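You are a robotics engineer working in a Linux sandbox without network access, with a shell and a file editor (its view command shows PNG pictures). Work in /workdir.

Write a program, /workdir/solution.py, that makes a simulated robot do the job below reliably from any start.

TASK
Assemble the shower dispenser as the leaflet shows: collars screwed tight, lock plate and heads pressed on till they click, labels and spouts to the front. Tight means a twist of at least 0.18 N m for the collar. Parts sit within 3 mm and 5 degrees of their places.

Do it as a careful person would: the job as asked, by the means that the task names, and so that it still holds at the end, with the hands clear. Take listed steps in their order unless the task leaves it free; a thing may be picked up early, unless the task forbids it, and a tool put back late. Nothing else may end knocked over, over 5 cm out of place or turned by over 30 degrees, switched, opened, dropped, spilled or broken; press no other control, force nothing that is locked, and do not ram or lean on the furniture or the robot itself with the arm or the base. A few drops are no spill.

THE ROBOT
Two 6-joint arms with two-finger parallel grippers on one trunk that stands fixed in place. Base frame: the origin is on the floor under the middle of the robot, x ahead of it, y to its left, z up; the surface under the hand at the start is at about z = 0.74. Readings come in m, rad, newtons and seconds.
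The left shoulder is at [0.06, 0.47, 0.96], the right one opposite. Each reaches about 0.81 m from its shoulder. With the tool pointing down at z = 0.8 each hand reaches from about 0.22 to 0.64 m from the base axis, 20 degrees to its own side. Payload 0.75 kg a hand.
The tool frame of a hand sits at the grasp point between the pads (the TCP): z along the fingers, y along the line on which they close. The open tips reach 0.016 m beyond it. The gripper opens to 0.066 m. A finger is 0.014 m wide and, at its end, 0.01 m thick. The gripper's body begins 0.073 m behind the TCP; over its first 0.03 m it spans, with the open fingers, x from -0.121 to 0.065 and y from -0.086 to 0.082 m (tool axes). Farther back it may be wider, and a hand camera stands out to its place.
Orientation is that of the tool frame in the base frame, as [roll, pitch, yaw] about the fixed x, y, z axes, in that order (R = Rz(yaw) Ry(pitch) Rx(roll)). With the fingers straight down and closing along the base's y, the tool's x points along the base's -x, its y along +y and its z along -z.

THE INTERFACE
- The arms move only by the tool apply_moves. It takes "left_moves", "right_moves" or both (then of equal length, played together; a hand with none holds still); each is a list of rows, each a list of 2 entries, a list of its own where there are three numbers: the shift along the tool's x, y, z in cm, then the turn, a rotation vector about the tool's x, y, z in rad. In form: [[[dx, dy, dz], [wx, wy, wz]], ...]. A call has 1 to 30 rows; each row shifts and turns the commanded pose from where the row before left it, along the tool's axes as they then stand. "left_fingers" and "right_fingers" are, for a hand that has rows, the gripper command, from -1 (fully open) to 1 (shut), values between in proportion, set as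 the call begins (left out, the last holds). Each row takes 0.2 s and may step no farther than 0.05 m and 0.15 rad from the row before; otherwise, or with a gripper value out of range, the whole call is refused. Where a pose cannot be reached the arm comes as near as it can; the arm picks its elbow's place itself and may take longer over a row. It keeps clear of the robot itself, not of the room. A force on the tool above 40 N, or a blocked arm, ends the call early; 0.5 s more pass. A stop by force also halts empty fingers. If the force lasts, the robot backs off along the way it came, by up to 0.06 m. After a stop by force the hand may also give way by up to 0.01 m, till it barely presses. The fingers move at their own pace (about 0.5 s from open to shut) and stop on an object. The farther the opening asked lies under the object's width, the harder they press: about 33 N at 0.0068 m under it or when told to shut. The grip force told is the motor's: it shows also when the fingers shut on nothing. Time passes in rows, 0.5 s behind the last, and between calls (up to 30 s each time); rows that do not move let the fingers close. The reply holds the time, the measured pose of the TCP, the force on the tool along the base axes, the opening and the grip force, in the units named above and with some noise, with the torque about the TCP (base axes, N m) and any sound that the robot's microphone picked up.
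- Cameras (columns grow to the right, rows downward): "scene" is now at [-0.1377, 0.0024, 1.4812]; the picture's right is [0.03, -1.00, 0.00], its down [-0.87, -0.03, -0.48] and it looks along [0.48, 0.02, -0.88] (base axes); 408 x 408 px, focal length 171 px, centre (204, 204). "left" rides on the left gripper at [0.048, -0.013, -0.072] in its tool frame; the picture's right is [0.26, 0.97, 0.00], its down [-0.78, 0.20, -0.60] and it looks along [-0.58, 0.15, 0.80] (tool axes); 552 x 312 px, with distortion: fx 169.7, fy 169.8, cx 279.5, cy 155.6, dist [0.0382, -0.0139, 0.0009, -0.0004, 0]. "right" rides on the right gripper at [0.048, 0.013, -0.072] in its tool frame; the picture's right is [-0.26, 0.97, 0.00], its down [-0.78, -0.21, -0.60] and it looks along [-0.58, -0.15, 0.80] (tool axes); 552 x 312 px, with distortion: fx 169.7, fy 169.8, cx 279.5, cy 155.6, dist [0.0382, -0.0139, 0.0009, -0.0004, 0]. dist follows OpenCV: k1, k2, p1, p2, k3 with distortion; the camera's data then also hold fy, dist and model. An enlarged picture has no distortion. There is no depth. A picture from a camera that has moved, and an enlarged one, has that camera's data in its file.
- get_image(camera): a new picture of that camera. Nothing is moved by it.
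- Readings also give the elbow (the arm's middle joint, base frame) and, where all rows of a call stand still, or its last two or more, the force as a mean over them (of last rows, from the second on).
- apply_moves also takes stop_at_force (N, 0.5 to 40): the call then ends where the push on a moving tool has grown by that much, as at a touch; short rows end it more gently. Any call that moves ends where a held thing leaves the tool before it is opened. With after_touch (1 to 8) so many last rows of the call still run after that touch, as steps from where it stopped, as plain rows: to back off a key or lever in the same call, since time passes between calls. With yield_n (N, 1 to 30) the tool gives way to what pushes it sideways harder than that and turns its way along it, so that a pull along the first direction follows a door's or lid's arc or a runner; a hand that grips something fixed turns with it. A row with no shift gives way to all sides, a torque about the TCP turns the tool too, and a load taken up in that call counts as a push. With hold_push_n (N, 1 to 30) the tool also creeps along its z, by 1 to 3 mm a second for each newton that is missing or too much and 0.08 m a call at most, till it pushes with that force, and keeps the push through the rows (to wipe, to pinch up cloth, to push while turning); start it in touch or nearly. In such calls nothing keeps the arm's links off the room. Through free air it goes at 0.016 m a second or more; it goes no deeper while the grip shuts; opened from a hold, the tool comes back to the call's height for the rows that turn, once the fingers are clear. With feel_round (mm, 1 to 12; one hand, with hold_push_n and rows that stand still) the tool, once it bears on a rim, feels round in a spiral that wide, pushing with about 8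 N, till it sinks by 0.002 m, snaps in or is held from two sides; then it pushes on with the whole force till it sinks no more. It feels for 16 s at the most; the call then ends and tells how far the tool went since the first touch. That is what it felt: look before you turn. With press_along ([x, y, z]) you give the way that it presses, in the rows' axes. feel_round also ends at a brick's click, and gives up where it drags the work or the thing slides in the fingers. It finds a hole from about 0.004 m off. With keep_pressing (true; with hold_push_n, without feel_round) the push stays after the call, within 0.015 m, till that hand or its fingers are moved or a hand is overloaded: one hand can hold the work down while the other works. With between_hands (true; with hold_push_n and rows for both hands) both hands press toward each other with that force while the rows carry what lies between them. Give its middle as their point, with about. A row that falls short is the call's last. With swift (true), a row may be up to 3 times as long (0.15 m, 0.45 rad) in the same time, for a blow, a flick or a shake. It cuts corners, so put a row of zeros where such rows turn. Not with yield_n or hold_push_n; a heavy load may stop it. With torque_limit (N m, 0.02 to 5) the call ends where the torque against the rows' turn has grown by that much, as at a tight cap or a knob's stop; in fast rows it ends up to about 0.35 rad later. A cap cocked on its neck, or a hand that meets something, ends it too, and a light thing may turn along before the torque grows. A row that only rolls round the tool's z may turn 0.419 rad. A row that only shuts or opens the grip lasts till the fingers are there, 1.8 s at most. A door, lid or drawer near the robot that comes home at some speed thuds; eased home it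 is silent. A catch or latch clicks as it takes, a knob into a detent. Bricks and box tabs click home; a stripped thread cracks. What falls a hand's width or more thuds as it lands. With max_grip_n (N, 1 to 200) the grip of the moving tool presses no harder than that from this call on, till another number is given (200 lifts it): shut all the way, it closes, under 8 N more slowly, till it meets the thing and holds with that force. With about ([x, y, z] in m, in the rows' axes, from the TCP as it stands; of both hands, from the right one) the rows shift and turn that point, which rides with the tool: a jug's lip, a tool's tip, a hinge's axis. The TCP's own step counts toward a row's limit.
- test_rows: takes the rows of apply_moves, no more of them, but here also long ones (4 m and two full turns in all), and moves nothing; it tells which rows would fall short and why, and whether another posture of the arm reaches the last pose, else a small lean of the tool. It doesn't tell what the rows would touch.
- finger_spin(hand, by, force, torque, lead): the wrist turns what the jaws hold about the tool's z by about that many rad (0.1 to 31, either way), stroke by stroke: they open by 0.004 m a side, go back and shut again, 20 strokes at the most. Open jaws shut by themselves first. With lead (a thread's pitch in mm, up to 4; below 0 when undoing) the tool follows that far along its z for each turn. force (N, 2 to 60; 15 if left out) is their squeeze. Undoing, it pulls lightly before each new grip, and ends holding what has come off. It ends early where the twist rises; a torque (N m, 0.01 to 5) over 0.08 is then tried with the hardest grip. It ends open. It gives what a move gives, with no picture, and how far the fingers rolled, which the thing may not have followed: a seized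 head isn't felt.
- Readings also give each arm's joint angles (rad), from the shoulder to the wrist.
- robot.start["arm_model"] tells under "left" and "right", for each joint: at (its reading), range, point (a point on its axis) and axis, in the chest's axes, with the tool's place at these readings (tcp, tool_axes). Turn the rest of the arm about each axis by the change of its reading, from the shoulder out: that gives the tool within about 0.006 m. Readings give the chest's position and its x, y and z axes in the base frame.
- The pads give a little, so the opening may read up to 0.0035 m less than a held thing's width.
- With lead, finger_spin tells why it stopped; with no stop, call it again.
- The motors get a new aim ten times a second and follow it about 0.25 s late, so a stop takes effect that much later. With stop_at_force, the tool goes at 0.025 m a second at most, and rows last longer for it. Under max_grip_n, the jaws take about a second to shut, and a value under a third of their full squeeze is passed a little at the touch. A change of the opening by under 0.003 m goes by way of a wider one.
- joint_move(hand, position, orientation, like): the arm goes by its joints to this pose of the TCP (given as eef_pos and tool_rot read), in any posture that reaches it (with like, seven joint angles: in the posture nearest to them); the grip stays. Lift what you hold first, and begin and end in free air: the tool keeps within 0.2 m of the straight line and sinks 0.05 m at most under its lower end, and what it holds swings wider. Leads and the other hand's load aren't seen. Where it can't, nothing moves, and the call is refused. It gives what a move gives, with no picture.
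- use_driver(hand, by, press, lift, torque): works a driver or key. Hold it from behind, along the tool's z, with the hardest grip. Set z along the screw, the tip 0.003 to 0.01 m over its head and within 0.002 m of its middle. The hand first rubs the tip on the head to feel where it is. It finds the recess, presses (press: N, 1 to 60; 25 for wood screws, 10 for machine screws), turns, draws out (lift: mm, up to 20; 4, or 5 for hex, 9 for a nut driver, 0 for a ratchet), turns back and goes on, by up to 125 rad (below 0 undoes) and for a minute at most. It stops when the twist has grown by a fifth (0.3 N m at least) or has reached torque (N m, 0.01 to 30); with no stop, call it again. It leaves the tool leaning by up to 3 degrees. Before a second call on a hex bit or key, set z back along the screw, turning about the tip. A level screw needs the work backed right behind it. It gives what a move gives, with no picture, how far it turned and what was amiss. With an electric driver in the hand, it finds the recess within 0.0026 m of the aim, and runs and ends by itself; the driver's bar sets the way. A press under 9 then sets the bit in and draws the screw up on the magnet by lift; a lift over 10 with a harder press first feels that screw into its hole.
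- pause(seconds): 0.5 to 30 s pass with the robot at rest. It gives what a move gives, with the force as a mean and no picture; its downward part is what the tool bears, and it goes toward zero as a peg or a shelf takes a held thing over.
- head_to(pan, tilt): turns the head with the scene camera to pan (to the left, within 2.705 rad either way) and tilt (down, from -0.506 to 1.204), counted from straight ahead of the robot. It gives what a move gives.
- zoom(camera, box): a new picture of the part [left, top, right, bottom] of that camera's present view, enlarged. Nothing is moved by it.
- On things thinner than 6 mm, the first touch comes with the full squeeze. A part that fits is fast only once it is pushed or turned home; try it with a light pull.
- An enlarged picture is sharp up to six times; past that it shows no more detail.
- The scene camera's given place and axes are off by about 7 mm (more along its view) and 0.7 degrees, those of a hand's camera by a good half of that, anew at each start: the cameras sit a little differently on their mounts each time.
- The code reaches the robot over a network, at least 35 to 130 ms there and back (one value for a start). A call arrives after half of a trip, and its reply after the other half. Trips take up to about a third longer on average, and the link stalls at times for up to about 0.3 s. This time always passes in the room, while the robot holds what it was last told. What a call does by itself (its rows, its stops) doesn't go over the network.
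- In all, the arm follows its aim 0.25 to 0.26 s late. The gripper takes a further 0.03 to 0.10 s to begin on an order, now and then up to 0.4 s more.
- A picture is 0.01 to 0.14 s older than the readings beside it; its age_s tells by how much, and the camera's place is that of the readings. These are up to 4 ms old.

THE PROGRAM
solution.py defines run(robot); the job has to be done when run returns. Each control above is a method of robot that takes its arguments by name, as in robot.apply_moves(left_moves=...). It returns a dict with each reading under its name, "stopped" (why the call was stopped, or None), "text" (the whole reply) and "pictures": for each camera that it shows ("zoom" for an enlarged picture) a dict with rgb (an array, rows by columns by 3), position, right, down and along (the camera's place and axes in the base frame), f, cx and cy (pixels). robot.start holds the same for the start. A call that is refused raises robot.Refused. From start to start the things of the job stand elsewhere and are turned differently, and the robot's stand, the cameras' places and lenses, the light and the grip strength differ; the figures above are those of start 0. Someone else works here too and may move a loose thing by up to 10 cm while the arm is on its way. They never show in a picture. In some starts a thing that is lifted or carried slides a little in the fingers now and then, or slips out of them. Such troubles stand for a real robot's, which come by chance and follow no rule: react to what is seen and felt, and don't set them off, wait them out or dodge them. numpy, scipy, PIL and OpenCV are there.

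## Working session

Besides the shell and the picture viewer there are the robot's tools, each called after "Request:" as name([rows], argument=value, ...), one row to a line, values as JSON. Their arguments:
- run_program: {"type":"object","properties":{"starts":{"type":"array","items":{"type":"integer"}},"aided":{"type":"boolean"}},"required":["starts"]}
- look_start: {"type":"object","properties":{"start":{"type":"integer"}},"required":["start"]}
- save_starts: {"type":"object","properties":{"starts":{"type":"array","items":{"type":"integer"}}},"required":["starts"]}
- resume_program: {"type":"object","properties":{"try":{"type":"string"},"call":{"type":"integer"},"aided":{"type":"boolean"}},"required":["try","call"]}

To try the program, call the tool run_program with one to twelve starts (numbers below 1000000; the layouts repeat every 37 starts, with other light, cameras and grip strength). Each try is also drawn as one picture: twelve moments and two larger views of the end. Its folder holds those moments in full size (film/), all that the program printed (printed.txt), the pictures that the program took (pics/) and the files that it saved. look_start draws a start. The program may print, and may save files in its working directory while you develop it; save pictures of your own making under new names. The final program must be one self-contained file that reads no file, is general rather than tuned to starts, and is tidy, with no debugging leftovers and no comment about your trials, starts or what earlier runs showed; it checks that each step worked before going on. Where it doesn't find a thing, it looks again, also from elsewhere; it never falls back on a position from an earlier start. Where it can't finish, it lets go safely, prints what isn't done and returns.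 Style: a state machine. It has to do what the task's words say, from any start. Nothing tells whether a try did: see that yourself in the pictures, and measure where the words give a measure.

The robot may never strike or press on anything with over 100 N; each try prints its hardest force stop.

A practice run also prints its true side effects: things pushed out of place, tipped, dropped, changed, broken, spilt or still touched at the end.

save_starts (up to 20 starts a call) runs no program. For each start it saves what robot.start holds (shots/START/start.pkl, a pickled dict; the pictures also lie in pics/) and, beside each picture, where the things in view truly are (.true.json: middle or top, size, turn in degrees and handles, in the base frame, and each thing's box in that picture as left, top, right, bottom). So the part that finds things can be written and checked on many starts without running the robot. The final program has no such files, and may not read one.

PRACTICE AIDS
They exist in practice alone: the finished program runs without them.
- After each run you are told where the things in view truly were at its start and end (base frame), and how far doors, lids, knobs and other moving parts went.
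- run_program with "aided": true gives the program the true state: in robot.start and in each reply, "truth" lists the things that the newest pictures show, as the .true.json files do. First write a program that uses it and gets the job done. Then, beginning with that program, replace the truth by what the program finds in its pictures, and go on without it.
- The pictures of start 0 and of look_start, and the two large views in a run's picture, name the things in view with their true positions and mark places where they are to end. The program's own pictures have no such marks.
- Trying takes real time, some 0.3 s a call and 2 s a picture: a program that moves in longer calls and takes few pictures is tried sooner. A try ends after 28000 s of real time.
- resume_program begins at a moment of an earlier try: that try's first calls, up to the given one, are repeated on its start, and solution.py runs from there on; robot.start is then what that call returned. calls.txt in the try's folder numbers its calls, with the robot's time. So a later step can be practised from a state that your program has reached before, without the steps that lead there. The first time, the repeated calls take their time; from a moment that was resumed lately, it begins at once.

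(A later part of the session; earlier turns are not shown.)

```bash
cd /workdir && ls -la . src && cat src/a_geom.py src/b_view.py
```

```text
.:
total 368
drwxr-xr-x 10 agent agent  4096 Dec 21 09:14 .
drwxr-xr-x 22 root  root   4096 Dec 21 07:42 ..
drwx------  3 agent agent  4096 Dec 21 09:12 .config
-rw-r--r--  1 agent agent  5562 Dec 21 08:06 C.pkl
-rw-r--r--  1 agent agent  1592 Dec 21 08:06 D.json
-rw-r--r--  1 agent agent   457 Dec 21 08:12 H0.pkl
-rw-r--r--  1 agent agent 68887 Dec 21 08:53 HL.pkl
-rw-r--r--  1 agent agent  2986 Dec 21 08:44 SC.pkl
-rw-r--r--  1 agent agent 59869 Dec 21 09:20 WS.pkl
-rw-r--r--  1 agent agent  4386 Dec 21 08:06 bundle.out
-rw-r--r--  1 agent agent  5455 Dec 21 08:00 bundle.py
-rw-r--r--  1 agent agent  3824 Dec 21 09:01 dev.py
-rw-r--r--  1 agent agent  4823 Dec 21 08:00 dims.py
-rw-r--r--  1 agent agent  2358 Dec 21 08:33 exp.py
-rw-r--r--  1 agent agent   499 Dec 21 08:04 explib.py
-rw-r--r--  1 agent agent  1204 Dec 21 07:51 lay.py
-rw-r--r--  1 agent agent   650 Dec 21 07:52 mont.py
drwxr-xr-x  2 agent agent  4096 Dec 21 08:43 old
-rw-r--r--  1 agent agent  1865 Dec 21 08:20 old_chain.py
drwxr-xr-x  2 agent agent  4096 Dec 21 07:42 pics
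-rw-r--r--  1 agent agent 52281 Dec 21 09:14 prof
drwxr-xr-x 29 agent agent  4096 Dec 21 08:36 runs
drwxr-xr-x 42 agent agent  4096 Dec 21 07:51 shots
-rw-r--r--  1 agent agent 23305 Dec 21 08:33 solution.py
drwxr-xr-x  2 agent agent  4096 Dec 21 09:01 src
drwxr-xr-x  3 agent agent  4096 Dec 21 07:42 start0
-rw-r--r--  1 agent agent  1176 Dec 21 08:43 t1.py
-rw-r--r--  1 agent agent   993 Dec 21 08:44 t2.py
-rw-r--r--  1 agent agent  1241 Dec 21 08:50 t3.py
-rw-r--r--  1 agent agent 12677 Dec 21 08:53 t4.out
-rw-r--r--  1 agent agent  2224 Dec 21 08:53 t4.py
-rw-r--r--  1 agent agent  2016 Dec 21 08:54 t5.py
-rw-r--r--  1 agent agent  2640 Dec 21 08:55 t5b.py
-rw-r--r--  1 agent agent  1526 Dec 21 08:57 t6.py
-rw-r--r--  1 agent agent   654 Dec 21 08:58 t7.py
-rw-r--r--  1 agent agent  1378 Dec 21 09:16 t8.py
-rw-r--r--  1 agent agent   878 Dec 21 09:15 t9.py
drwxr-xr-x  2 agent agent  4096 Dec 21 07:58 v

src:
total 84
drwxr-xr-x  2 agent agent  4096 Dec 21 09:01 .
drwxr-xr-x 10 agent agent  4096 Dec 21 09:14 ..
-rw-r--r--  1 agent agent  9275 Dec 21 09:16 a_geom.py
-rw-r--r--  1 agent agent 12547 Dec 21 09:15 b_view.py
-rw-r--r--  1 agent agent  2098 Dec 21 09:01 c_arm.py
-rw-r--r--  1 agent agent  7062 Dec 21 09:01 d_arm.py
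-rw-r--r--  1 agent agent  4219 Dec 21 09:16 e_models.py
-rw-r--r--  1 agent agent 12969 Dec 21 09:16 f_things.py
-rw-r--r--  1 agent agent 11079 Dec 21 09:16 g_world.py
from itertools import product

import numpy as np
import cv2
from scipy.linalg import block_diag
from scipy.spatial import ConvexHull
from scipy.spatial.transform import Rotation

# ---------------------------------------------------------------- rigid motions (4 x 4 matrices; m, rad)

MM = 0.001
DEG = np.pi / 180
X, Y, Z = np.eye(3)
RANDOM = np.random.default_rng(0)


def vec(*values):
    return np.array(values, float)


def dot(a, b):
    return np.einsum('...i,...i', a, b)


def length(v):
    return np.sqrt(dot(v, v))


def unit(v):
    return v / np.maximum(length(v), 1e-12)[..., None]


def turn(rotvecs):
    rotvecs = np.array(rotvecs, float)
    return Rotation.from_rotvec(rotvecs.reshape(-1, 3)).as_matrix().reshape(rotvecs.shape + (3,))


def rotvec(R):
    return Rotation.from_matrix(R.reshape(-1, 3, 3)).as_rotvec().reshape(R.shape[:-1])


def frame(R=np.eye(3), p=(0, 0, 0)):
    T = np.zeros(np.broadcast_shapes(np.shape(R)[:-2], np.shape(p)[:-1]) + (4, 4))
    T[..., :3, :3], T[..., :3, 3], T[..., 3, 3] = R, p, 1
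    return T


def shift(x=0.0, y=0.0, z=0.0):
    return frame(p=np.stack(np.broadcast_arrays(x, y, z), -1))


def spin(axis, angle):
    return frame(turn(np.multiply.outer(angle, axis)))


def inv(T):
    R = np.swapaxes(T[..., :3, :3], -1, -2)
    return frame(R, -(R @ T[..., :3, 3:])[..., 0])


def carry(T, points):
    """Points taken through one pose, or through each of an array of poses."""
    if T.ndim == 2:
        return np.asarray(points) @ T[:3, :3].T + T[:3, 3]
    return points @ np.swapaxes(T[..., :3, :3], -1, -2) + T[..., None, :3, 3]


def nudged(T, step):
    """A pose shifted and turned about its own origin by a six-vector, given in the outer axes."""
    return frame(turn(step[..., 3:]) @ T[..., :3, :3], T[..., :3, 3] + step[..., :3])


def offset(A, B):
    """The six-vector by which A is nudged to B."""
    R = B[..., :3, :3] @ np.swapaxes(A[..., :3, :3], -1, -2)
    return np.concatenate([B[..., :3, 3] - A[..., :3, 3], rotvec(R)], -1)


def wrap(angle, period=2 * np.pi):
    return (angle + period / 2) % period - period / 2


def heading(T):
    return np.arctan2(T[..., 1, 0], T[..., 0, 0])


def lean(T):
    return np.arccos(np.clip(T[..., 2, 2], -1, 1))


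def spread(*deviations):
    """A covariance from deviations in mm (three) and degrees (three)."""
    return np.diag((vec(*deviations) * np.repeat([MM, DEG], 3)) ** 2)


def scatter(covariance, count):
    return RANDOM.standard_normal((count, 6)) @ np.linalg.cholesky(covariance).T


# ---------------------------------------------------------------- shapes: sampled edges and convex solids


class Solid:
    def __init__(self, corners):
        self.corners = corners
        self.planes = np.unique(np.round(ConvexHull(corners).equations, 7), axis=0)
        self.middle = (corners.min(0) + corners.max(0)) / 2
        self.radius = length(corners - self.middle).max()

    def span(self, starts, rays, grow=0.0):
        """Where the lines start + t * ray enter and leave; they miss where the first is the greater."""
        normals = self.planes[:, :3]
        rate = normals @ np.atleast_2d(rays).T + 1e-9
        at = (grow - normals @ np.atleast_2d(starts).T - self.planes[:, 3:]) / rate
        return np.where(rate < 0, at, -np.inf).max(0), np.where(rate > 0, at, np.inf).min(0)


class Shape:
    """A rigid thing, given in mm. Each edge sample has a point, a tangent, two axes across it, in those axes the
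    normals of the faces that meet there, a rounding radius, a side (for round flanks) and its edge's number."""

    def __init__(self, pitch=2.0):
        self.pitch = pitch
        self.table = np.zeros((0, 19), np.float32)
        self.solids = []

    def add(self, P, T, N1, N2, radius=0.0, side=0):
        n, number = len(P), self.table[-1, -1] + 1 if len(self.table) else 0
        U = unit(np.cross(T, vec(0.48, 0.6, 0.64)))
        V = np.cross(T, U)
        vectors = [np.broadcast_to(c, (n, 3)) for c in (P * MM, T, U, V)]
        numbers = [np.broadcast_to(c, n) for c in (dot(N1, U), dot(N1, V), dot(N2, U), dot(N2, V), radius * MM, side, number)]
        self.table = np.vstack([self.table, np.column_stack(vectors + numbers)]).astype(np.float32)

    def line(self, a, b, n1=Z, n2=Z, radius=0.0, side=0):
        a, b = vec(*a), vec(*b)
        n = max(3, int(length(b - a) / self.pitch + 0.5))
        s = (np.arange(n) + 0.5) / n
        if np.ndim(radius):
            radius = radius[0] + s * (radius[1] - radius[0])
        self.add(a + s[:, None] * (b - a), unit(b - a), n1, n2, radius, side)

    def loop(self, corners, normal=Z):
        for a, b in zip(corners, np.roll(corners, 1, 0)):
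            self.line(a, b, normal, normal)

    def ring(self, x, y, z, r, up=1, out=1, radius=0.0):
        n = max(16, int(2 * np.pi * r / self.pitch + 0.5))
        for quarter in np.array_split(2 * np.pi * (np.arange(n) + 0.5) / n, 4):
            radial = np.c_[np.cos(quarter), np.sin(quarter), 0 * quarter]
            P = vec(x, y, z - up * radius) + (r - out * radius) * radial
            self.add(P, np.cross(Z, radial), up * Z, out * radial, radius)

    def solid(self, corners):
        self.solids.append(Solid(np.asarray(corners, float) * MM))

    def box(self, lo, hi, radius=0.0, edges='tbv'):
        """Edges: t on top, b at the bottom, v upright."""
        ends = np.array([lo, hi], float)
        core = ends + [[radius], [-radius]]
        for k in range(3):
            i, j = (k + 1) % 3, (k + 2) % 3
            for si, sj in np.ndindex(2, 2):
                a, b = core.copy()
                a[i] = b[i] = core[si, i]
                a[j] = b[j] = core[sj, j]
                if ('v' if k == 2 else 't' if a[2] == core[1, 2] else 'b') in edges:
                    self.line(a, b, np.eye(3)[i] * (2 * si - 1), np.eye(3)[j] * (2 * sj - 1), radius)
        ends += [[0.35 * radius], [-0.35 * radius]]
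        self.solid([ends[list(corner), [0, 1, 2]] for corner in np.ndindex(2, 2, 2)])

    def drum(self, x, y, r, z0, z1, radius=0.0, edges='tbv', top=None):
        """An upright cylinder, or a cone where the top's radius is given."""
        top = r if top is None else top
        if 't' in edges:
            self.ring(x, y, z1, top, 1, radius=radius)
        if 'b' in edges:
            self.ring(x, y, z0, r, -1, radius=radius)
        if 'v' in edges:
            for side in (1, -1):
                self.line((x, y, z0 + radius), (x, y, z1 - radius), radius=(r, top), side=side)
        cut = 0.35 * radius
        self.solid([[x + (q - cut) * np.cos(t), y + (q - cut) * np.sin(t), z]
                    for q, z in ((r, z0 + cut), (top, z1 - cut)) for t in np.arange(12) * np.pi / 6])

    def outline(self, eye, index=slice(None)):
        """Points and tangents of the edges as an eye (or each of many eyes) sees them, and which of them face it."""
        table, eye = self.table[index], eye.astype(np.float32)
        P, T, U, V = np.split(table[:, :12], 4, 1)
        u1, v1, u2, v2, radius, side = table[:, 12:18].T
        u, v = eye @ U.T - dot(P, U), eye @ V.T - dot(P, V)
        far = np.hypot(u, v) + 1e-9
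        s = np.minimum(radius / far, 1)
        out = np.where(side != 0, side, np.sign(u * (v1 + v2) - v * (u1 + u2))) * np.sqrt(1 - s * s)
        P = P + (radius / far * (s * u - out * v))[..., None] * U + (radius / far * (s * v + out * u))[..., None] * V
        a, b = u * u1 + v * v1 - radius, u * u2 + v * v2 - radius
        return P, T, np.where(side != 0, s < 0.9, np.where(radius > 0, a * b < 0, (a > 0) | (b > 0)))

    def ranges(self, eye, rays, grow):
        """How far each ray from an eye goes till it meets one of the solids, grown by so much."""
        far = np.full(len(rays), 9.0)
        to = np.array([solid.middle for solid in self.solids]) - eye
        radii = np.array([solid.radius for solid in self.solids]) + 2 * abs(grow)
        close = (to @ rays.T) ** 2 > (dot(to, to) - radii ** 2)[:, None]
        for k in np.flatnonzero(close.any(1)):
            enter, leave = self.solids[k].span(eye, rays[close[k]], grow)
            far[close[k]] = np.minimum(far[close[k]], np.where(np.maximum(enter, 0) < leave, enter, 9.0))
        return far

    def outside(self, P):
        """How far each point lies outside the solids (below zero: inside)."""
        flat = P.reshape(-1, 3).T
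        depths = [(solid.planes[:, :3] @ flat + solid.planes[:, 3:]).max(0) for solid in self.solids]
        return np.min(depths, 0).reshape(P.shape[:-1])

    def corners(self):
        return np.vstack([solid.corners for solid in self.solids])


class Body:
    """A shape with a pose, in the world or riding on another body."""

    def __init__(self, shape=None, local=np.eye(4), parent=None, blur=-0.3 * MM):
        self.shape, self.local, self.parent = shape, local, parent
        self.blur = blur

    @property
    def pose(self):
        return self.base @ self.local

    @property
    def base(self):
        return np.eye(4) if self.parent is None else self.parent.pose

    def rides(self, other):
        return self is other or (self.parent is not None and self.parent.rides(other))

    def attach(self, parent):
        pose, self.parent = self.pose, parent
        self.local = inv(self.base) @ pose
# ---------------------------------------------------------------- pictures, and the fitting of bodies to them


def sample(image, uv):
    flat = np.asarray(uv, np.float32).reshape(-1, 2)
    padded = np.zeros((len(flat) // 1024 + 1, 1024, 2), np.float32)
    padded.reshape(-1, 2)[:len(flat)] = flat
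    out = cv2.remap(image, padded, None, cv2.INTER_LINEAR, borderMode=cv2.BORDER_REPLICATE)
    return out.reshape(-1, *image.shape[2:])[:len(flat)].reshape(*np.shape(uv)[:-1], *image.shape[2:])


def grain(image, faint):
    """The direction of the edges at each pixel as a doubled angle, about of unit length where they are clear."""
    gx, gy = (np.atleast_3d(cv2.Sobel(image, cv2.CV_32F, i, 1 - i, scale=1 / 8)) for i in (1, 0))
    xx, xy, yy = (gx * gx).sum(2), (gx * gy).sum(2), (gy * gy).sum(2)
    return np.dstack([xx - yy, 2 * xy]) / (xx + yy + faint ** 2)[..., None]


def doubled(direction):
    """The doubled angle of the normal to a direction in the picture."""
    x, y = direction[..., 0], direction[..., 1]
    return np.stack([y * y - x * x, -2 * x * y], -1) / (x * x + y * y + 1e-12)[..., None]


def ranges(bodies, eye, rays):
    """How far each ray from an eye goes till it meets one of the bodies."""
    far = np.full(len(rays), 9.0)
    for body in bodies:
        pose = body.pose
        far = np.minimum(far, body.shape.ranges((eye - pose[:3, 3]) @ pose[:3, :3], rays @ pose[:3, :3], body.blur))
    return far


class View:
    """One picture with its lens; the camera is a body whose axes are right, down and along."""

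    def __init__(self, picture, camera):
        self.camera = camera
        self.rgb = np.ascontiguousarray(picture['rgb'], np.uint8)
        self.size = vec(*self.rgb.shape[1::-1])
        self.f = vec(picture['f'], picture.get('fy', picture['f']))
        self.c = vec(picture['cx'], picture['cy']) - 0.5
        self.dist = vec(*picture.get('dist', np.zeros(5)))
        axes = np.array([picture['right'], picture['down'], picture['along']], float).T
        self.told = frame(turn(rotvec(axes)), picture['position'])
        self.smooth = cv2.GaussianBlur(self.rgb.astype(np.float32), (0, 0), 0.7)
        self.maps = {}

    def pixels(self, Q):
        """Where points, given in the camera's axes, show."""
        depth = np.maximum(Q[..., 2], 1e-3)
        x, y = Q[..., 0] / depth, Q[..., 1] / depth
        if self.dist.any():
            k1, k2, p1, p2, k3 = self.dist.tolist()
            r2 = np.minimum(x * x + y * y, 4.0)
            k = 1 + r2 * (k1 + r2 * (k2 + r2 * k3))
            x, y = x * k + 2 * p1 * x * y + p2 * (r2 + 2 * x * x), y * k + p1 * (r2 + 2 * y * y) + 2 * p2 * x * y
        (fx, fy), (cx, cy) = self.f.tolist(), self.c.tolist()
        return np.stack([x * fx + cx, y * fy + cy], -1)

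    def project(self, P):
        return self.pixels(carry(inv(self.camera.pose), P))

    def rays(self, uv):
        K = np.array([[self.f[0], 0, self.c[0]], [0, self.f[1], self.c[1]], [0, 0, 1]])
        q = cv2.undistortPoints(np.asarray(uv, float).reshape(-1, 1, 2), K, self.dist).reshape(-1, 2)
        return unit(np.c_[q, np.ones(len(q))]) @ self.camera.pose[:3, :3].T

    def holds(self, uv, border=3):
        half = (self.size - 1) / 2
        return (np.abs(uv[..., 0] - half[0]) < half[0] - border) & (np.abs(uv[..., 1] - half[1]) < half[1] - border)

    def sees(self, P, bodies):
        """Which points of the world lie in the picture and behind none of the bodies."""
        Q = carry(inv(self.camera.pose), P)
        seen = self.holds(self.pixels(Q)) & (length(Q[:, :2]) < 1.9 * Q[:, 2])
        eye = self.camera.pose[:3, 3]
        seen[seen] = length(P[seen] - eye) < ranges(bodies, eye, unit(P[seen] - eye))
        return seen

    def edges(self, blur):
        if 'edges' not in self.maps:
            self.maps['edges'] = grain(np.log(self.smooth + 25), 0.05)
        if blur not in self.maps:
            self.maps[blur] = cv2.GaussianBlur(self.maps['edges'], (0, 0), blur) * max(1.0, blur / 1.5)
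        return self.maps[blur]

    def find_edges(self, uv, normal, reach):
        """Looks along each normal for the likeliest edge: how far off it is (px) and how clear (0 to 1)."""
        n = int(np.ceil(reach.max())) + 2
        steps = np.arange(-n, n + 1.0)
        line = uv[:, None] + steps[:, None] * normal[:, None]
        along = 1.5 * np.c_[normal[:, 1], -normal[:, 0]][:, None]
        profile = sum(sample(self.smooth, line + k * along) for k in (-1, 0, 1)) / 3
        rise = (profile[:, 2:] - profile[:, :-2]) / 2
        slope = length(rise)
        left, mid, right = slope[:, :-2], slope[:, 1:-1], slope[:, 2:]
        place = steps[2:-2] + np.clip((left - right) / (2 * np.minimum(left - 2 * mid + right, -1e-9)), -0.5, 0.5)
        contrast = length(rise[:, 1:-1] / (profile[:, 2:-2] + 25))
        clear = contrast ** 2 / (contrast ** 2 + 0.04 ** 2)
        merit = ((mid >= left) & (mid > right)) * clear * contrast ** 0.3 * np.exp(-(place / reach[:, None]) ** 2)
        best = np.arange(len(uv)), merit.argmax(1)
        return place[best], clear[best] * (merit[best] > 0)


class Trace:
    """The edge samples of some bodies that one view shows, a few pixels apart."""

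    def __init__(self, view, bodies, blockers, apart=4):
        self.view, self.bodies = view, bodies
        eye = view.camera.pose[:3, 3]
        self.index = [slice(None)] * len(bodies)
        P, T, facing, owner, edge = self.points()
        number = np.concatenate([np.arange(len(body.shape.table)) for body in bodies])
        keep = np.flatnonzero(facing & (np.abs(dot(unit(P - eye), T)) < 0.985) & view.sees(P, []))
        cell = (view.project(P[keep]) // apart) @ vec(1, 1000)
        keep = keep[np.unique(edge[keep] * 1e6 + cell, return_index=True)[1]]
        keep = np.sort(keep[view.sees(P[keep], blockers)])
        self.index = [number[keep[owner[keep] == k]] for k in range(len(bodies))]
        self.owner, self.edge = owner[keep], np.unique(edge[keep], return_inverse=True)[1]
        self.count = len(keep)

    def points(self):
        parts = []
        for k, (body, index) in enumerate(zip(self.bodies, self.index)):
            pose = body.pose
            P, T, facing = body.shape.outline(carry(inv(pose), self.view.camera.pose[:3, 3]), index)
            edge = body.shape.table[index, -1] + 1000 * k
            parts.append((carry(pose, P), T @ pose[:3, :3].T, facing, np.full(len(P), k), edge))
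        return [np.concatenate(column) for column in zip(*parts)]

    def project(self):
        """Sets the samples' places, their normals in the picture, and how they move along those."""
        self.P, T = self.points()[:2]
        self.uv = self.view.project(self.P)
        slopes = np.stack([self.view.project(self.P + 1e-5 * axis) - self.uv for axis in (X, Y, Z)], -1) / 1e-5
        along = unit(np.einsum('nij,nj->ni', slopes, T))
        self.normal = np.c_[-along[:, 1], along[:, 0]]
        self.pull = np.einsum('ni,nij->nj', self.normal, slopes)

    def sense(self, mover):
        """For each sample: 1 if it moves with a body, -1 if the camera does, 0 if both or neither do."""
        return vec(*[body.rides(mover) for body in self.bodies])[self.owner] - self.view.camera.rides(mover)

    def jacobian(self, mover):
        R = mover.base[:3, :3]
        arms = self.P - mover.pose[:3, 3]
        return self.sense(mover)[:, None] * np.c_[self.pull @ R, np.cross(arms, self.pull) @ R]


def trace_all(views, bodies, blockers, apart=4):
    traces = [Trace(view, bodies, blockers, apart) for view in views]
    return [trace for trace in traces if trace.count]


def fit(views, bodies, blockers, priors, reaches=(2.0, 1.4, 1.0, 0.7, 0.5, 0.4, 0.4)):
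    """Moves the bodies named in priors (body: (pose, covariance)) till the edges of all bodies lie on those of
    the pictures, which are sought within each of the reaches (mm) in turn. Gives the covariance of each."""
    weight = block_diag(*[np.linalg.inv(covariance) for _, covariance in priors.values()])
    for k, reach in enumerate(reaches):
        if k % 4 == 0:
            traces = trace_all(views, bodies, blockers)
        A = weight.copy()
        b = weight @ np.concatenate([offset(body.local, pose) for body, (pose, _) in priors.items()])
        for trace in traces:
            trace.project()
            scale = length(trace.pull) * MM
            window = np.clip(reach * (scale + 1.5), 1.3, 9)
            off, clear = trace.view.find_edges(trace.uv, trace.normal, window)
            w = clear / (1 + (2 * off / window) ** 2) ** 2
            w /= 0.4 ** 2 + np.bincount(trace.edge, w)[trace.edge] * (0.2 ** 2 + (0.15 * scale) ** 2)
            J = np.hstack([trace.jacobian(body) for body in priors])
            A += J.T @ (J * w[:, None])
            b += J.T @ (w * off)
        for body, step in zip(priors, np.linalg.solve(A, b).reshape(-1, 6)):
            body.local = nudged(body.local, step)
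    covariance = np.linalg.inv(A)
    return {body: covariance[6 * k:6 * k + 6, 6 * k:6 * k + 6] for k, body in enumerate(priors)}


def support(views, bodies, blockers):
    """The share of the bodies' visible edges that the pictures bear out, and the number of samples seen."""
    marks = [np.zeros(0)]
    for trace in trace_all(views, bodies, blockers):
        trace.project()
        near = 0.8 + 0.25 * length(trace.pull) * MM
        off, clear = trace.view.find_edges(trace.uv, trace.normal, 2 * near)
        way = sample(trace.view.edges(0.7), trace.uv + off[:, None] * trace.normal)
        along = dot(unit(way), doubled(trace.normal[:, ::-1] * (1, -1)))
        marks.append(np.sqrt(clear) * np.exp(-(off / near) ** 4) * (along > 0.6))
    marks = np.concatenate(marks)
    return marks.sum() / (len(marks) + 5), len(marks)


def scan(view, shapes, poses, blur):
    """Of many poses (of nearly one turn) of a group of shapes, the one whose edges agree best, and how well."""
    usual = poses[len(poses) // 2]
    bodies = [Body(shape, usual) for shape in shapes]
    P, T = Trace(view, bodies, bodies, 6).points()[:2]
    ways = doubled(view.project(P + MM * T) - view.project(P))
    uv = view.pixels(carry((inv(view.camera.pose) @ poses @ inv(usual)).astype(np.float32), P.astype(np.float32)))
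    merit = np.einsum('nmi,mi,nm->n', sample(view.edges(blur), uv), ways, view.holds(uv)) / (len(P) + 10)
    return merit.max(), poses[merit.argmax()]


def climb(merit, trials, vary, keep, children):
    """Keeps the best trials and lets each give way to the best of its children."""
    parents = trials[np.argsort(-merit(trials))[:keep]]
    brood = vary(np.repeat(parents, children, 0))
    brood[::children] = parents
    best = merit(brood).reshape(len(parents), children).argmax(1)
    return brood[np.arange(len(parents)) * children + best]


def seek(views, bodies, blockers, mover, covariance):
    """Tries many poses of one body within a covariance, and leaves it at the one whose edges agree best."""
    traces = trace_all(views, bodies, blockers, 7)
    for trace in traces:
        trace.project()
    J = np.vstack([np.zeros((1, 6))] + [trace.jacobian(mover) for trace in traces])
    moved = np.count_nonzero(J.any(1))
    if moved < 8:
        return
    H, weight = J.T @ J / moved, np.linalg.inv(covariance)
    start, base, back = mover.local, mover.base, inv(mover.pose)

    def merit(steps):
        move = base @ nudged(start, steps) @ back
        total = -0.006 * np.sum(steps @ weight * steps, 1)
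        for trace in traces:
            view, pick = trace.view, np.flatnonzero(trace.sense(mover))[::moved // 250 + 1]
            to_camera = inv(view.camera.pose) @ (inv(move) if view.camera.rides(mover) else move)
            uv = view.pixels(carry(to_camera.astype(np.float32), trace.P[pick].astype(np.float32)))
            ways = doubled(trace.normal[pick, ::-1] * (1, -1))
            total += np.einsum('nmi,mi->n', sample(view.edges(blur), uv), ways) * (moved // 250 + 1) / moved
        return total

    wide = np.sqrt(np.trace(H @ covariance))
    steps = np.vstack([np.zeros(6), scatter(1.5 * covariance, int(np.clip(20 * wide ** 2, 60, 3000)))])
    for pixels, keep in ((6, 40), (4, 24), (3, 16), (2, 10), (1.4, 6), (1, 4), (0.7, 2)):
        if pixels < 1.2 * max(wide, 1):
            blur = float(np.clip(round(0.7 * pixels), 1, 4))
            near = np.linalg.inv(4 * weight + H * 6 / pixels ** 2)
            steps = climb(merit, steps, lambda s: s + scatter(near, len(s)), keep, 30)
    mover.local = nudged(start, steps[merit(steps).argmax()])
```

```bash
cd /workdir && cat src/c_arm.py src/d_arm.py src/e_models.py
```

```text
# ---------------------------------------------------------------- the arms' kinematics

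DOWN = np.diag([-1.0, 1.0, -1.0])
UPPER_ARM, UPPER_BEND, FOREARM, HAND = np.hypot(0.3, 0.06), np.arctan2(0.06, 0.3), 0.3, 0.2
JOINT_LOW = vec(-2.6, -1.2, 0.36, -2.8, 0.3, -2.98)
JOINT_HIGH = vec(2.6, 1.19, 2.75, 2.8, 2.12, 2.98)
JOINT_AXES = (2, 1, 1, 2, 1, 2)
LINKS = np.array([[0, 0, 0], [0.06, 0, 0.3], [0, 0, FOREARM], [0, 0, 0], [0, 0, 0], [0, 0, HAND]])


def about(axis, angle):
    """Rotation matrices about a coordinate axis, for any array of angles."""
    i, j = (axis + 1) % 3, (axis + 2) % 3
    R = np.zeros(np.shape(angle) + (3, 3))
    R[..., axis, axis] = 1
    R[..., i, i] = R[..., j, j] = np.cos(angle)
    R[..., j, i] = np.sin(angle)
    R[..., i, j] = -R[..., j, i]
    return R


def forward(q):
    """The tool's pose from the shoulder, and each joint's place and axis, for any array of postures."""
    R, p = np.eye(3), np.zeros(q.shape[:-1] + (3,))
    places, axes = [], []
    for j, axis in enumerate(JOINT_AXES):
        R = R @ about(axis, q[..., j])
        places.append(p)
        axes.append(R[..., axis])
        p = p + R @ LINKS[j]
    return frame(R, p), np.stack(places, -2), np.stack(axes, -2)


def backward(T):
    """The postures for tool poses given from the shoulder, and how far inside the joints' limits they lie."""
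    wrist = T[..., :3, 3] - HAND * T[..., :3, 2]
    far = length(wrist)
    bend = np.arccos(np.clip((far ** 2 - UPPER_ARM ** 2 - FOREARM ** 2) / (2 * UPPER_ARM * FOREARM), -1, 1))
    swing = np.arctan2(wrist[..., 1], wrist[..., 0])
    lift = (np.arccos(wrist[..., 2] / far) - UPPER_BEND
            - np.arctan2(FOREARM * np.sin(bend), UPPER_ARM + FOREARM * np.cos(bend)))
    elbow = bend + UPPER_BEND
    R = np.swapaxes(about(2, swing) @ about(1, lift + elbow), -1, -2) @ T[..., :3, :3]
    q = np.stack([swing, lift, elbow, np.arctan2(R[..., 1, 2], R[..., 0, 2]),
                  np.arccos(np.clip(R[..., 2, 2], -1, 1)), np.arctan2(R[..., 2, 1], -R[..., 2, 0])], -1)
    return q, np.minimum(q - JOINT_LOW, JOINT_HIGH - q).min(-1)
# ---------------------------------------------------------------- one arm: where it truly is, and how to move it

STILL = [[0.0, 0.0, 0.0], [0.0, 0.0, 0.0]]
OPEN = 66 * MM


class Drift:
    """How far the tool lies from where the motors read it: a Gaussian process over the arm's postures, made of
    offsets of the mount, the joints and the tool, of sag, and of a local rest."""

    SIZES = np.r_[[9 * MM] * 3, [0.7 * DEG] * 3, [0.5 * DEG] * 6, [3 * MM] * 3, [2.5 * DEG] * 3, [1.5 * DEG] * 3]
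    LOCAL = spread(1.5, 1.5, 1.5, 0.5, 0.5, 0.5)

    def __init__(self):
        self.postures, self.errors, self.noise = np.zeros((0, 6)), np.zeros((0, 6)), []
        self.basis, self.weights, self.precision = np.zeros((0, len(self.SIZES))), np.zeros(0), np.zeros((0, 0))

    def terms(self, q):
        T, places, axes = forward(q)
        R, p = T[..., :3, :3], T[..., :3, 3]
        eye, zero = np.broadcast_to(np.eye(3), R.shape), np.zeros(R.shape)
        joints = np.concatenate([np.cross(axes, p[..., None, :] - places), axes], -1)
        Rt = np.swapaxes(R, -1, -2)
        rows = [np.concatenate([eye, zero], -1), np.concatenate([np.cross(eye, p[..., None, :]), eye], -1), joints,
                np.concatenate([Rt, zero], -1), np.concatenate([zero, Rt], -1),
                joints[..., [1, 2, 4], :] * joints[..., [1, 2, 4], 2:3]]
        return np.swapaxes(np.concatenate(rows, -2), -1, -2) * self.SIZES

    def kinship(self, q):
        return np.exp(-length((q[..., None, :] - self.postures) * vec(1, 1, 1, 0.6, 0.6, 0.4)) / 0.7)

    def learn(self, q, error, noise):
        self.postures, self.errors = np.vstack([self.postures, q])[-60:], np.vstack([self.errors, error])[-60:]
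        self.noise = [older + self.LOCAL * 0.004 for older in self.noise[-59:]] + [noise]
        self.basis = np.vstack(self.terms(self.postures))
        K = self.basis @ self.basis.T + np.kron(self.kinship(self.postures), self.LOCAL) + block_diag(*self.noise)
        self.precision = np.linalg.inv(K)
        self.weights = self.precision @ self.errors.ravel()

    def mean(self, q):
        return (self.terms(q) @ (self.basis.T @ self.weights)
                + self.kinship(q) @ self.weights.reshape(-1, 6) @ self.LOCAL)

    def doubt(self, q):
        terms = self.terms(q)
        link = terms @ self.basis.T + np.kron(self.kinship(q), self.LOCAL)
        return terms @ terms.T + 1.02 * self.LOCAL - link @ self.precision @ link.T


class Arm:
    """Poses are those of the real tool in the board's frame; postures are what the motors read."""

    def __init__(self, robot, side):
        self.robot, self.side = robot, side
        self.sign = 1 if side == 'left' else -1
        chest = frame(np.array(robot.start['chest axes']).T, robot.start['chest position'])
        self.shoulder = shift(*carry(chest, robot.start['arm_model'][side]['point'][1]))
        self.mount = self.shoulder
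        self.drift = Drift()
        self.slack = np.zeros(6)
        self.tool = Body()
        self.camera = Body(parent=self.tool)
        self.fingers = [Body(finger_shape(k), parent=self.tool, blur=2 * MM) for k in (-1, 1)]
        self.calibrated = False
        self.read(robot.start)
        self.camera.local = self.nominal = inv(self.told) @ View(robot.start['pictures'][side], None).told

    def read(self, reply):
        R = Rotation.from_euler('xyz', reply[self.side + '_tool_rot']).as_matrix()
        self.locate(frame(R, reply[self.side + '_eef_pos']))
        self.width = reply[self.side + '_width']
        for finger, k in zip(self.fingers, (-1, 1)):
            finger.local = shift(y=k * self.width / 2)
        self.reply = reply

    def locate(self, told):
        self.told = told
        self.q = backward(inv(self.shoulder) @ told)[0]
        self.tool.local = self.pose()

    def pose(self, q=None):
        q = self.q if q is None else q
        return self.mount @ nudged(forward(q)[0], self.drift.mean(q))

    def posture(self, T, rounds=3):
        T = inv(self.mount) @ T
        q, room = backward(T)
        for _ in range(rounds):
            q, room = backward(nudged(T, -self.drift.mean(q)))
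        return q, room

    @staticmethod
    def play(q):
        """Half the band in which friction holds each joint still; the shoulder's grows with its load."""
        reach = length(forward(q)[0][:2, 3])
        return vec(1.8, 26 * reach, 6.0, 2.0, 3.2, 2.0) * 1e-3

    def follow(self, path, width=None, **options):
        """Plays a list of postures. Each joint is aimed beyond its goal by its play, so that it gets there."""
        aims, last, slack = [self.q + self.slack], self.q, self.slack
        for q in path:
            moves = np.abs(q - last) > 0.8e-3
            slack = np.where(moves, np.sign(q - last) * self.play(q), slack)
            if len(aims) == 1 and len(path) > 1:
                aims.append(last + slack)
            last = np.where(moves, q, last)
            aims.append(last + slack)
        rows = []
        poses = forward(np.array(aims))[0]
        for A, B in zip(poses, poses[1:]):
            step = offset(np.eye(4), inv(A) @ B)
            n = int(max(length(step[:3]) / 0.049, length(step[3:]) / 0.148)) + 1
            rows += [[(100 / n * turn(-step[3:] * i / n) @ step[:3]).tolist(), (step[3:] / n).tolist()] for i in range(n)]
        for i in range(0, len(rows), 30):
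            if self.call(rows[i:i + 30], width, **options)['stopped']:
                self.slack = np.zeros(6)
                return False
        play = self.play(self.q)
        self.slack = np.where(np.abs(self.q - aims[0] + self.slack) > 2.5e-3, slack, np.clip(aims[-1] - self.q, -play, play))
        return True

    def call(self, rows, width=None, **options):
        options[self.side + '_moves'] = rows
        if width is not None:
            options[self.side + '_fingers'] = float(np.clip(1 - 2 * width / OPEN, -1, 1))
        self.read(self.robot.apply_moves(**options))
        return self.reply

    def grip(self, width):
        self.call([STILL] * 2, width)

    def line(self, goal, step=8 * MM):
        """The postures along a straight way from here to a pose."""
        here = self.pose()
        way = offset(here, goal)
        n = int(max(length(way[:3]) / step, length(way[3:]) / 0.1)) + 1
        return self.posture(nudged(here, way * np.arange(1, n + 1)[:, None] / n))

    def miss(self, goal, point=(0, 0, 0)):
        """What is left to go: the shift of a point that rides with the tool, and the turn."""
        here = self.pose()
        return carry(goal, point) - carry(here, point), offset(here, goal)[3:]

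    def settle(self, goal, point=(0, 0, 0), across=1.0 * MM, height=1.5 * MM, angle=0.8 * DEG, tries=8):
        for _ in range(tries):
            away, askew = self.miss(goal, point)
            if length(away[:2]) < across and abs(away[2]) < height and length(askew) < angle:
                return True
            q, room = self.posture(goal)
            if room < -0.08 or not self.follow([q]):
                return False
        return False
# ---------------------------------------------------------------- what things look like (mm)
# The board's frame has its origin on the board under the bracket's middle; the dispenser's front faces -x.

BOARD = vec(-85, -390, 225, 390)
TABLE_Z = -10
POCKETS = {'green': 64, 'blue': 0, 'orange': -64}
POST_Y, POST_TOP = 108, 101
FLOOR, NECK_TOP, FLANGE = 6, 106, 2.2
RACK_X, RACK_YS, RACK_TOP = 170, (180, 240, 300), 94
PEG_X, PEG_YS, PEG_TOP = 160, (-215, -275, -335), 12
PLATE_REST = (165, -30, 14)


def board_shape():
    s = Shape(2.5)
    x0, y0, x1, y1 = BOARD + vec(6, 6, -6, -6)
    s.loop([(x0, y0, 0), (x1, y0, 0), (x1, y1, 0), (x0, y1, 0)])
    s.box((*BOARD[:2], TABLE_Z), (*BOARD[2:], 0), edges='')
    s.box((RACK_X - 25, 145.5, RACK_TOP - 7.3), (RACK_X + 25, 334.5, RACK_TOP), edges='tb')
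    for y in (145.5, 327.3):
        s.box((RACK_X - 25, y, 0), (RACK_X + 25, y + 7.2, RACK_TOP - 7.3), edges='v')
    for y in (-100, 40):
        s.box((130, y - 5, 0), (200, y + 5, PLATE_REST[2]), edges='tv')
    for y in PEG_YS:
        s.drum(PEG_X, y, 8.6, 0, PEG_TOP, edges='tv')
        s.drum(PEG_X, y, 3.5, PEG_TOP, 20, edges='')
    return s


def bracket_shape():
    s = Shape(2.0)
    s.box((-35, -120, 0), (35, 120, 6.8), edges='t')
    s.box((-28.9, -94, 6.8), (28.9, 94, 31.5), edges='tv')
    for y in POCKETS.values():
        s.loop([(-25.7, y - 25.6, 31.5), (25.7, y - 25.6, 31.5), (25.7, y + 25.6, 31.5), (-25.7, y + 25.6, 31.5)])
    for y in (-POST_Y, POST_Y):
        s.drum(0, y, 5.9, 6.8, POST_TOP, edges='tv')
        s.drum(0, y, 2.85, POST_TOP, 108, edges='v')
        s.drum(0, y, 2.85, 108, 112, top=1.3, edges='tv')
    return s


def shelf_shape():
    """The robot's own base plate, in the base frame."""
    s = Shape(6.0)
    s.line((177, -450, 835), (177, 450, 835))
    s.box((-100, -750, 790), (177, 750, 835), edges='')
    return s


def leaflet_shape():
    s = Shape(5.0)
    foot, slope = vec(-96, 0, 0), vec(134, 0, 265)
    front = unit(np.cross(slope, Y))
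    for share in (0, 0.47, 0.9, 1):
        s.line(foot + share * slope - 205 * Y, foot + share * slope + 205 * Y, front, front)
    for y in (-210, -100, 0, 100, 210):
        s.line(foot + y * Y, foot + 0.9 * slope + y * Y, front, front)
    s.solid([corner + y * Y for corner in (foot, foot + slope, -foot) for y in (-210, 210)])
    return s


def bottle_shape():
    s = Shape(2.0)
    s.box((-25, -25, 0), (25, 25, 92.4), radius=4.5)
    s.drum(0, 0, 11.9, 92.4, NECK_TOP, edges='tv')
    s.ring(0, 0, NECK_TOP, 8.05, out=-1)
    return s


def pump_shape():
    s = Shape(1.0)
    s.drum(0, 0, 11.55, 0, FLANGE, edges='tb')
    s.drum(0, 0, 6, FLANGE, 19.3, edges='tv')
    s.drum(0, 0, 3.7, 19.3, 32, edges='tv', radius=0.7)
    s.drum(0, 0, 5, -30, 0, edges='v')
    s.drum(0, 0, 2.5, -40, -30, top=5, edges='v')
    s.drum(0, 0, 2.5, -88, -40, edges='v')
    return s


def collar_shape():
    s = Shape(1.0)
    s.drum(0, 0, 16, 0, 16)
    s.ring(0, 0, 16, 6.6, out=-1)
    return s


def plate_shape():
    s = Shape(1.5)
    s.box((-23, -119, 0), (23, 119, 5))
    for y, r in [(y, 17) for y in POCKETS.values()] + [(-POST_Y, 3.1), (POST_Y, 3.1)]:
        s.ring(0, y, 5, r, out=-1)
    return s


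def head_shape():
    s = Shape(1.0)
    s.drum(0, 0, 12.3, 9.7, 21, radius=1.4)
    s.drum(0, 0, 7.6, 0, 9.7, edges='bv')
    s.box((-40, -4, 13.1), (-10, 4, 20), radius=0.8)
    return s


def finger_shape(side):
    """In the tool's axes, from the plane of the finger's pad."""
    s = Shape(1.0)
    inner, back, flank = -side * Y, unit(vec(0, 50 * side, 16.1)), unit(vec(50, 0, 12.1))
    for k in (-1, 1):
        s.line((5.55 * k, 0.42 * side, 16), (14.73 * k, 3.0 * side, -25), inner, flank * (k, 1, 1))
        s.line((5.55 * k, 1.85 * side, 16), (14.73 * k, 18.1 * side, -25), back, flank * (k, 1, 1))
        s.line((0, 1.6 * side, -2.75), (5.36 * k, 3.0 * side, -25), inner, inner)
    s.line((-5.55, 0.42 * side, 16), (5.55, 0.42 * side, 16), inner, Z)
    sections = ((5.55, 0.42, 1.85, 16), (16.7, 3.6, 21.7, -34), (30, 3.6, 50, -75))
    for pair in (sections[:2], sections[1:]):
        s.solid([(k * x, side * y, z) for x, *ys, z in pair for y in ys for k in (-1, 1)])
    return s
```

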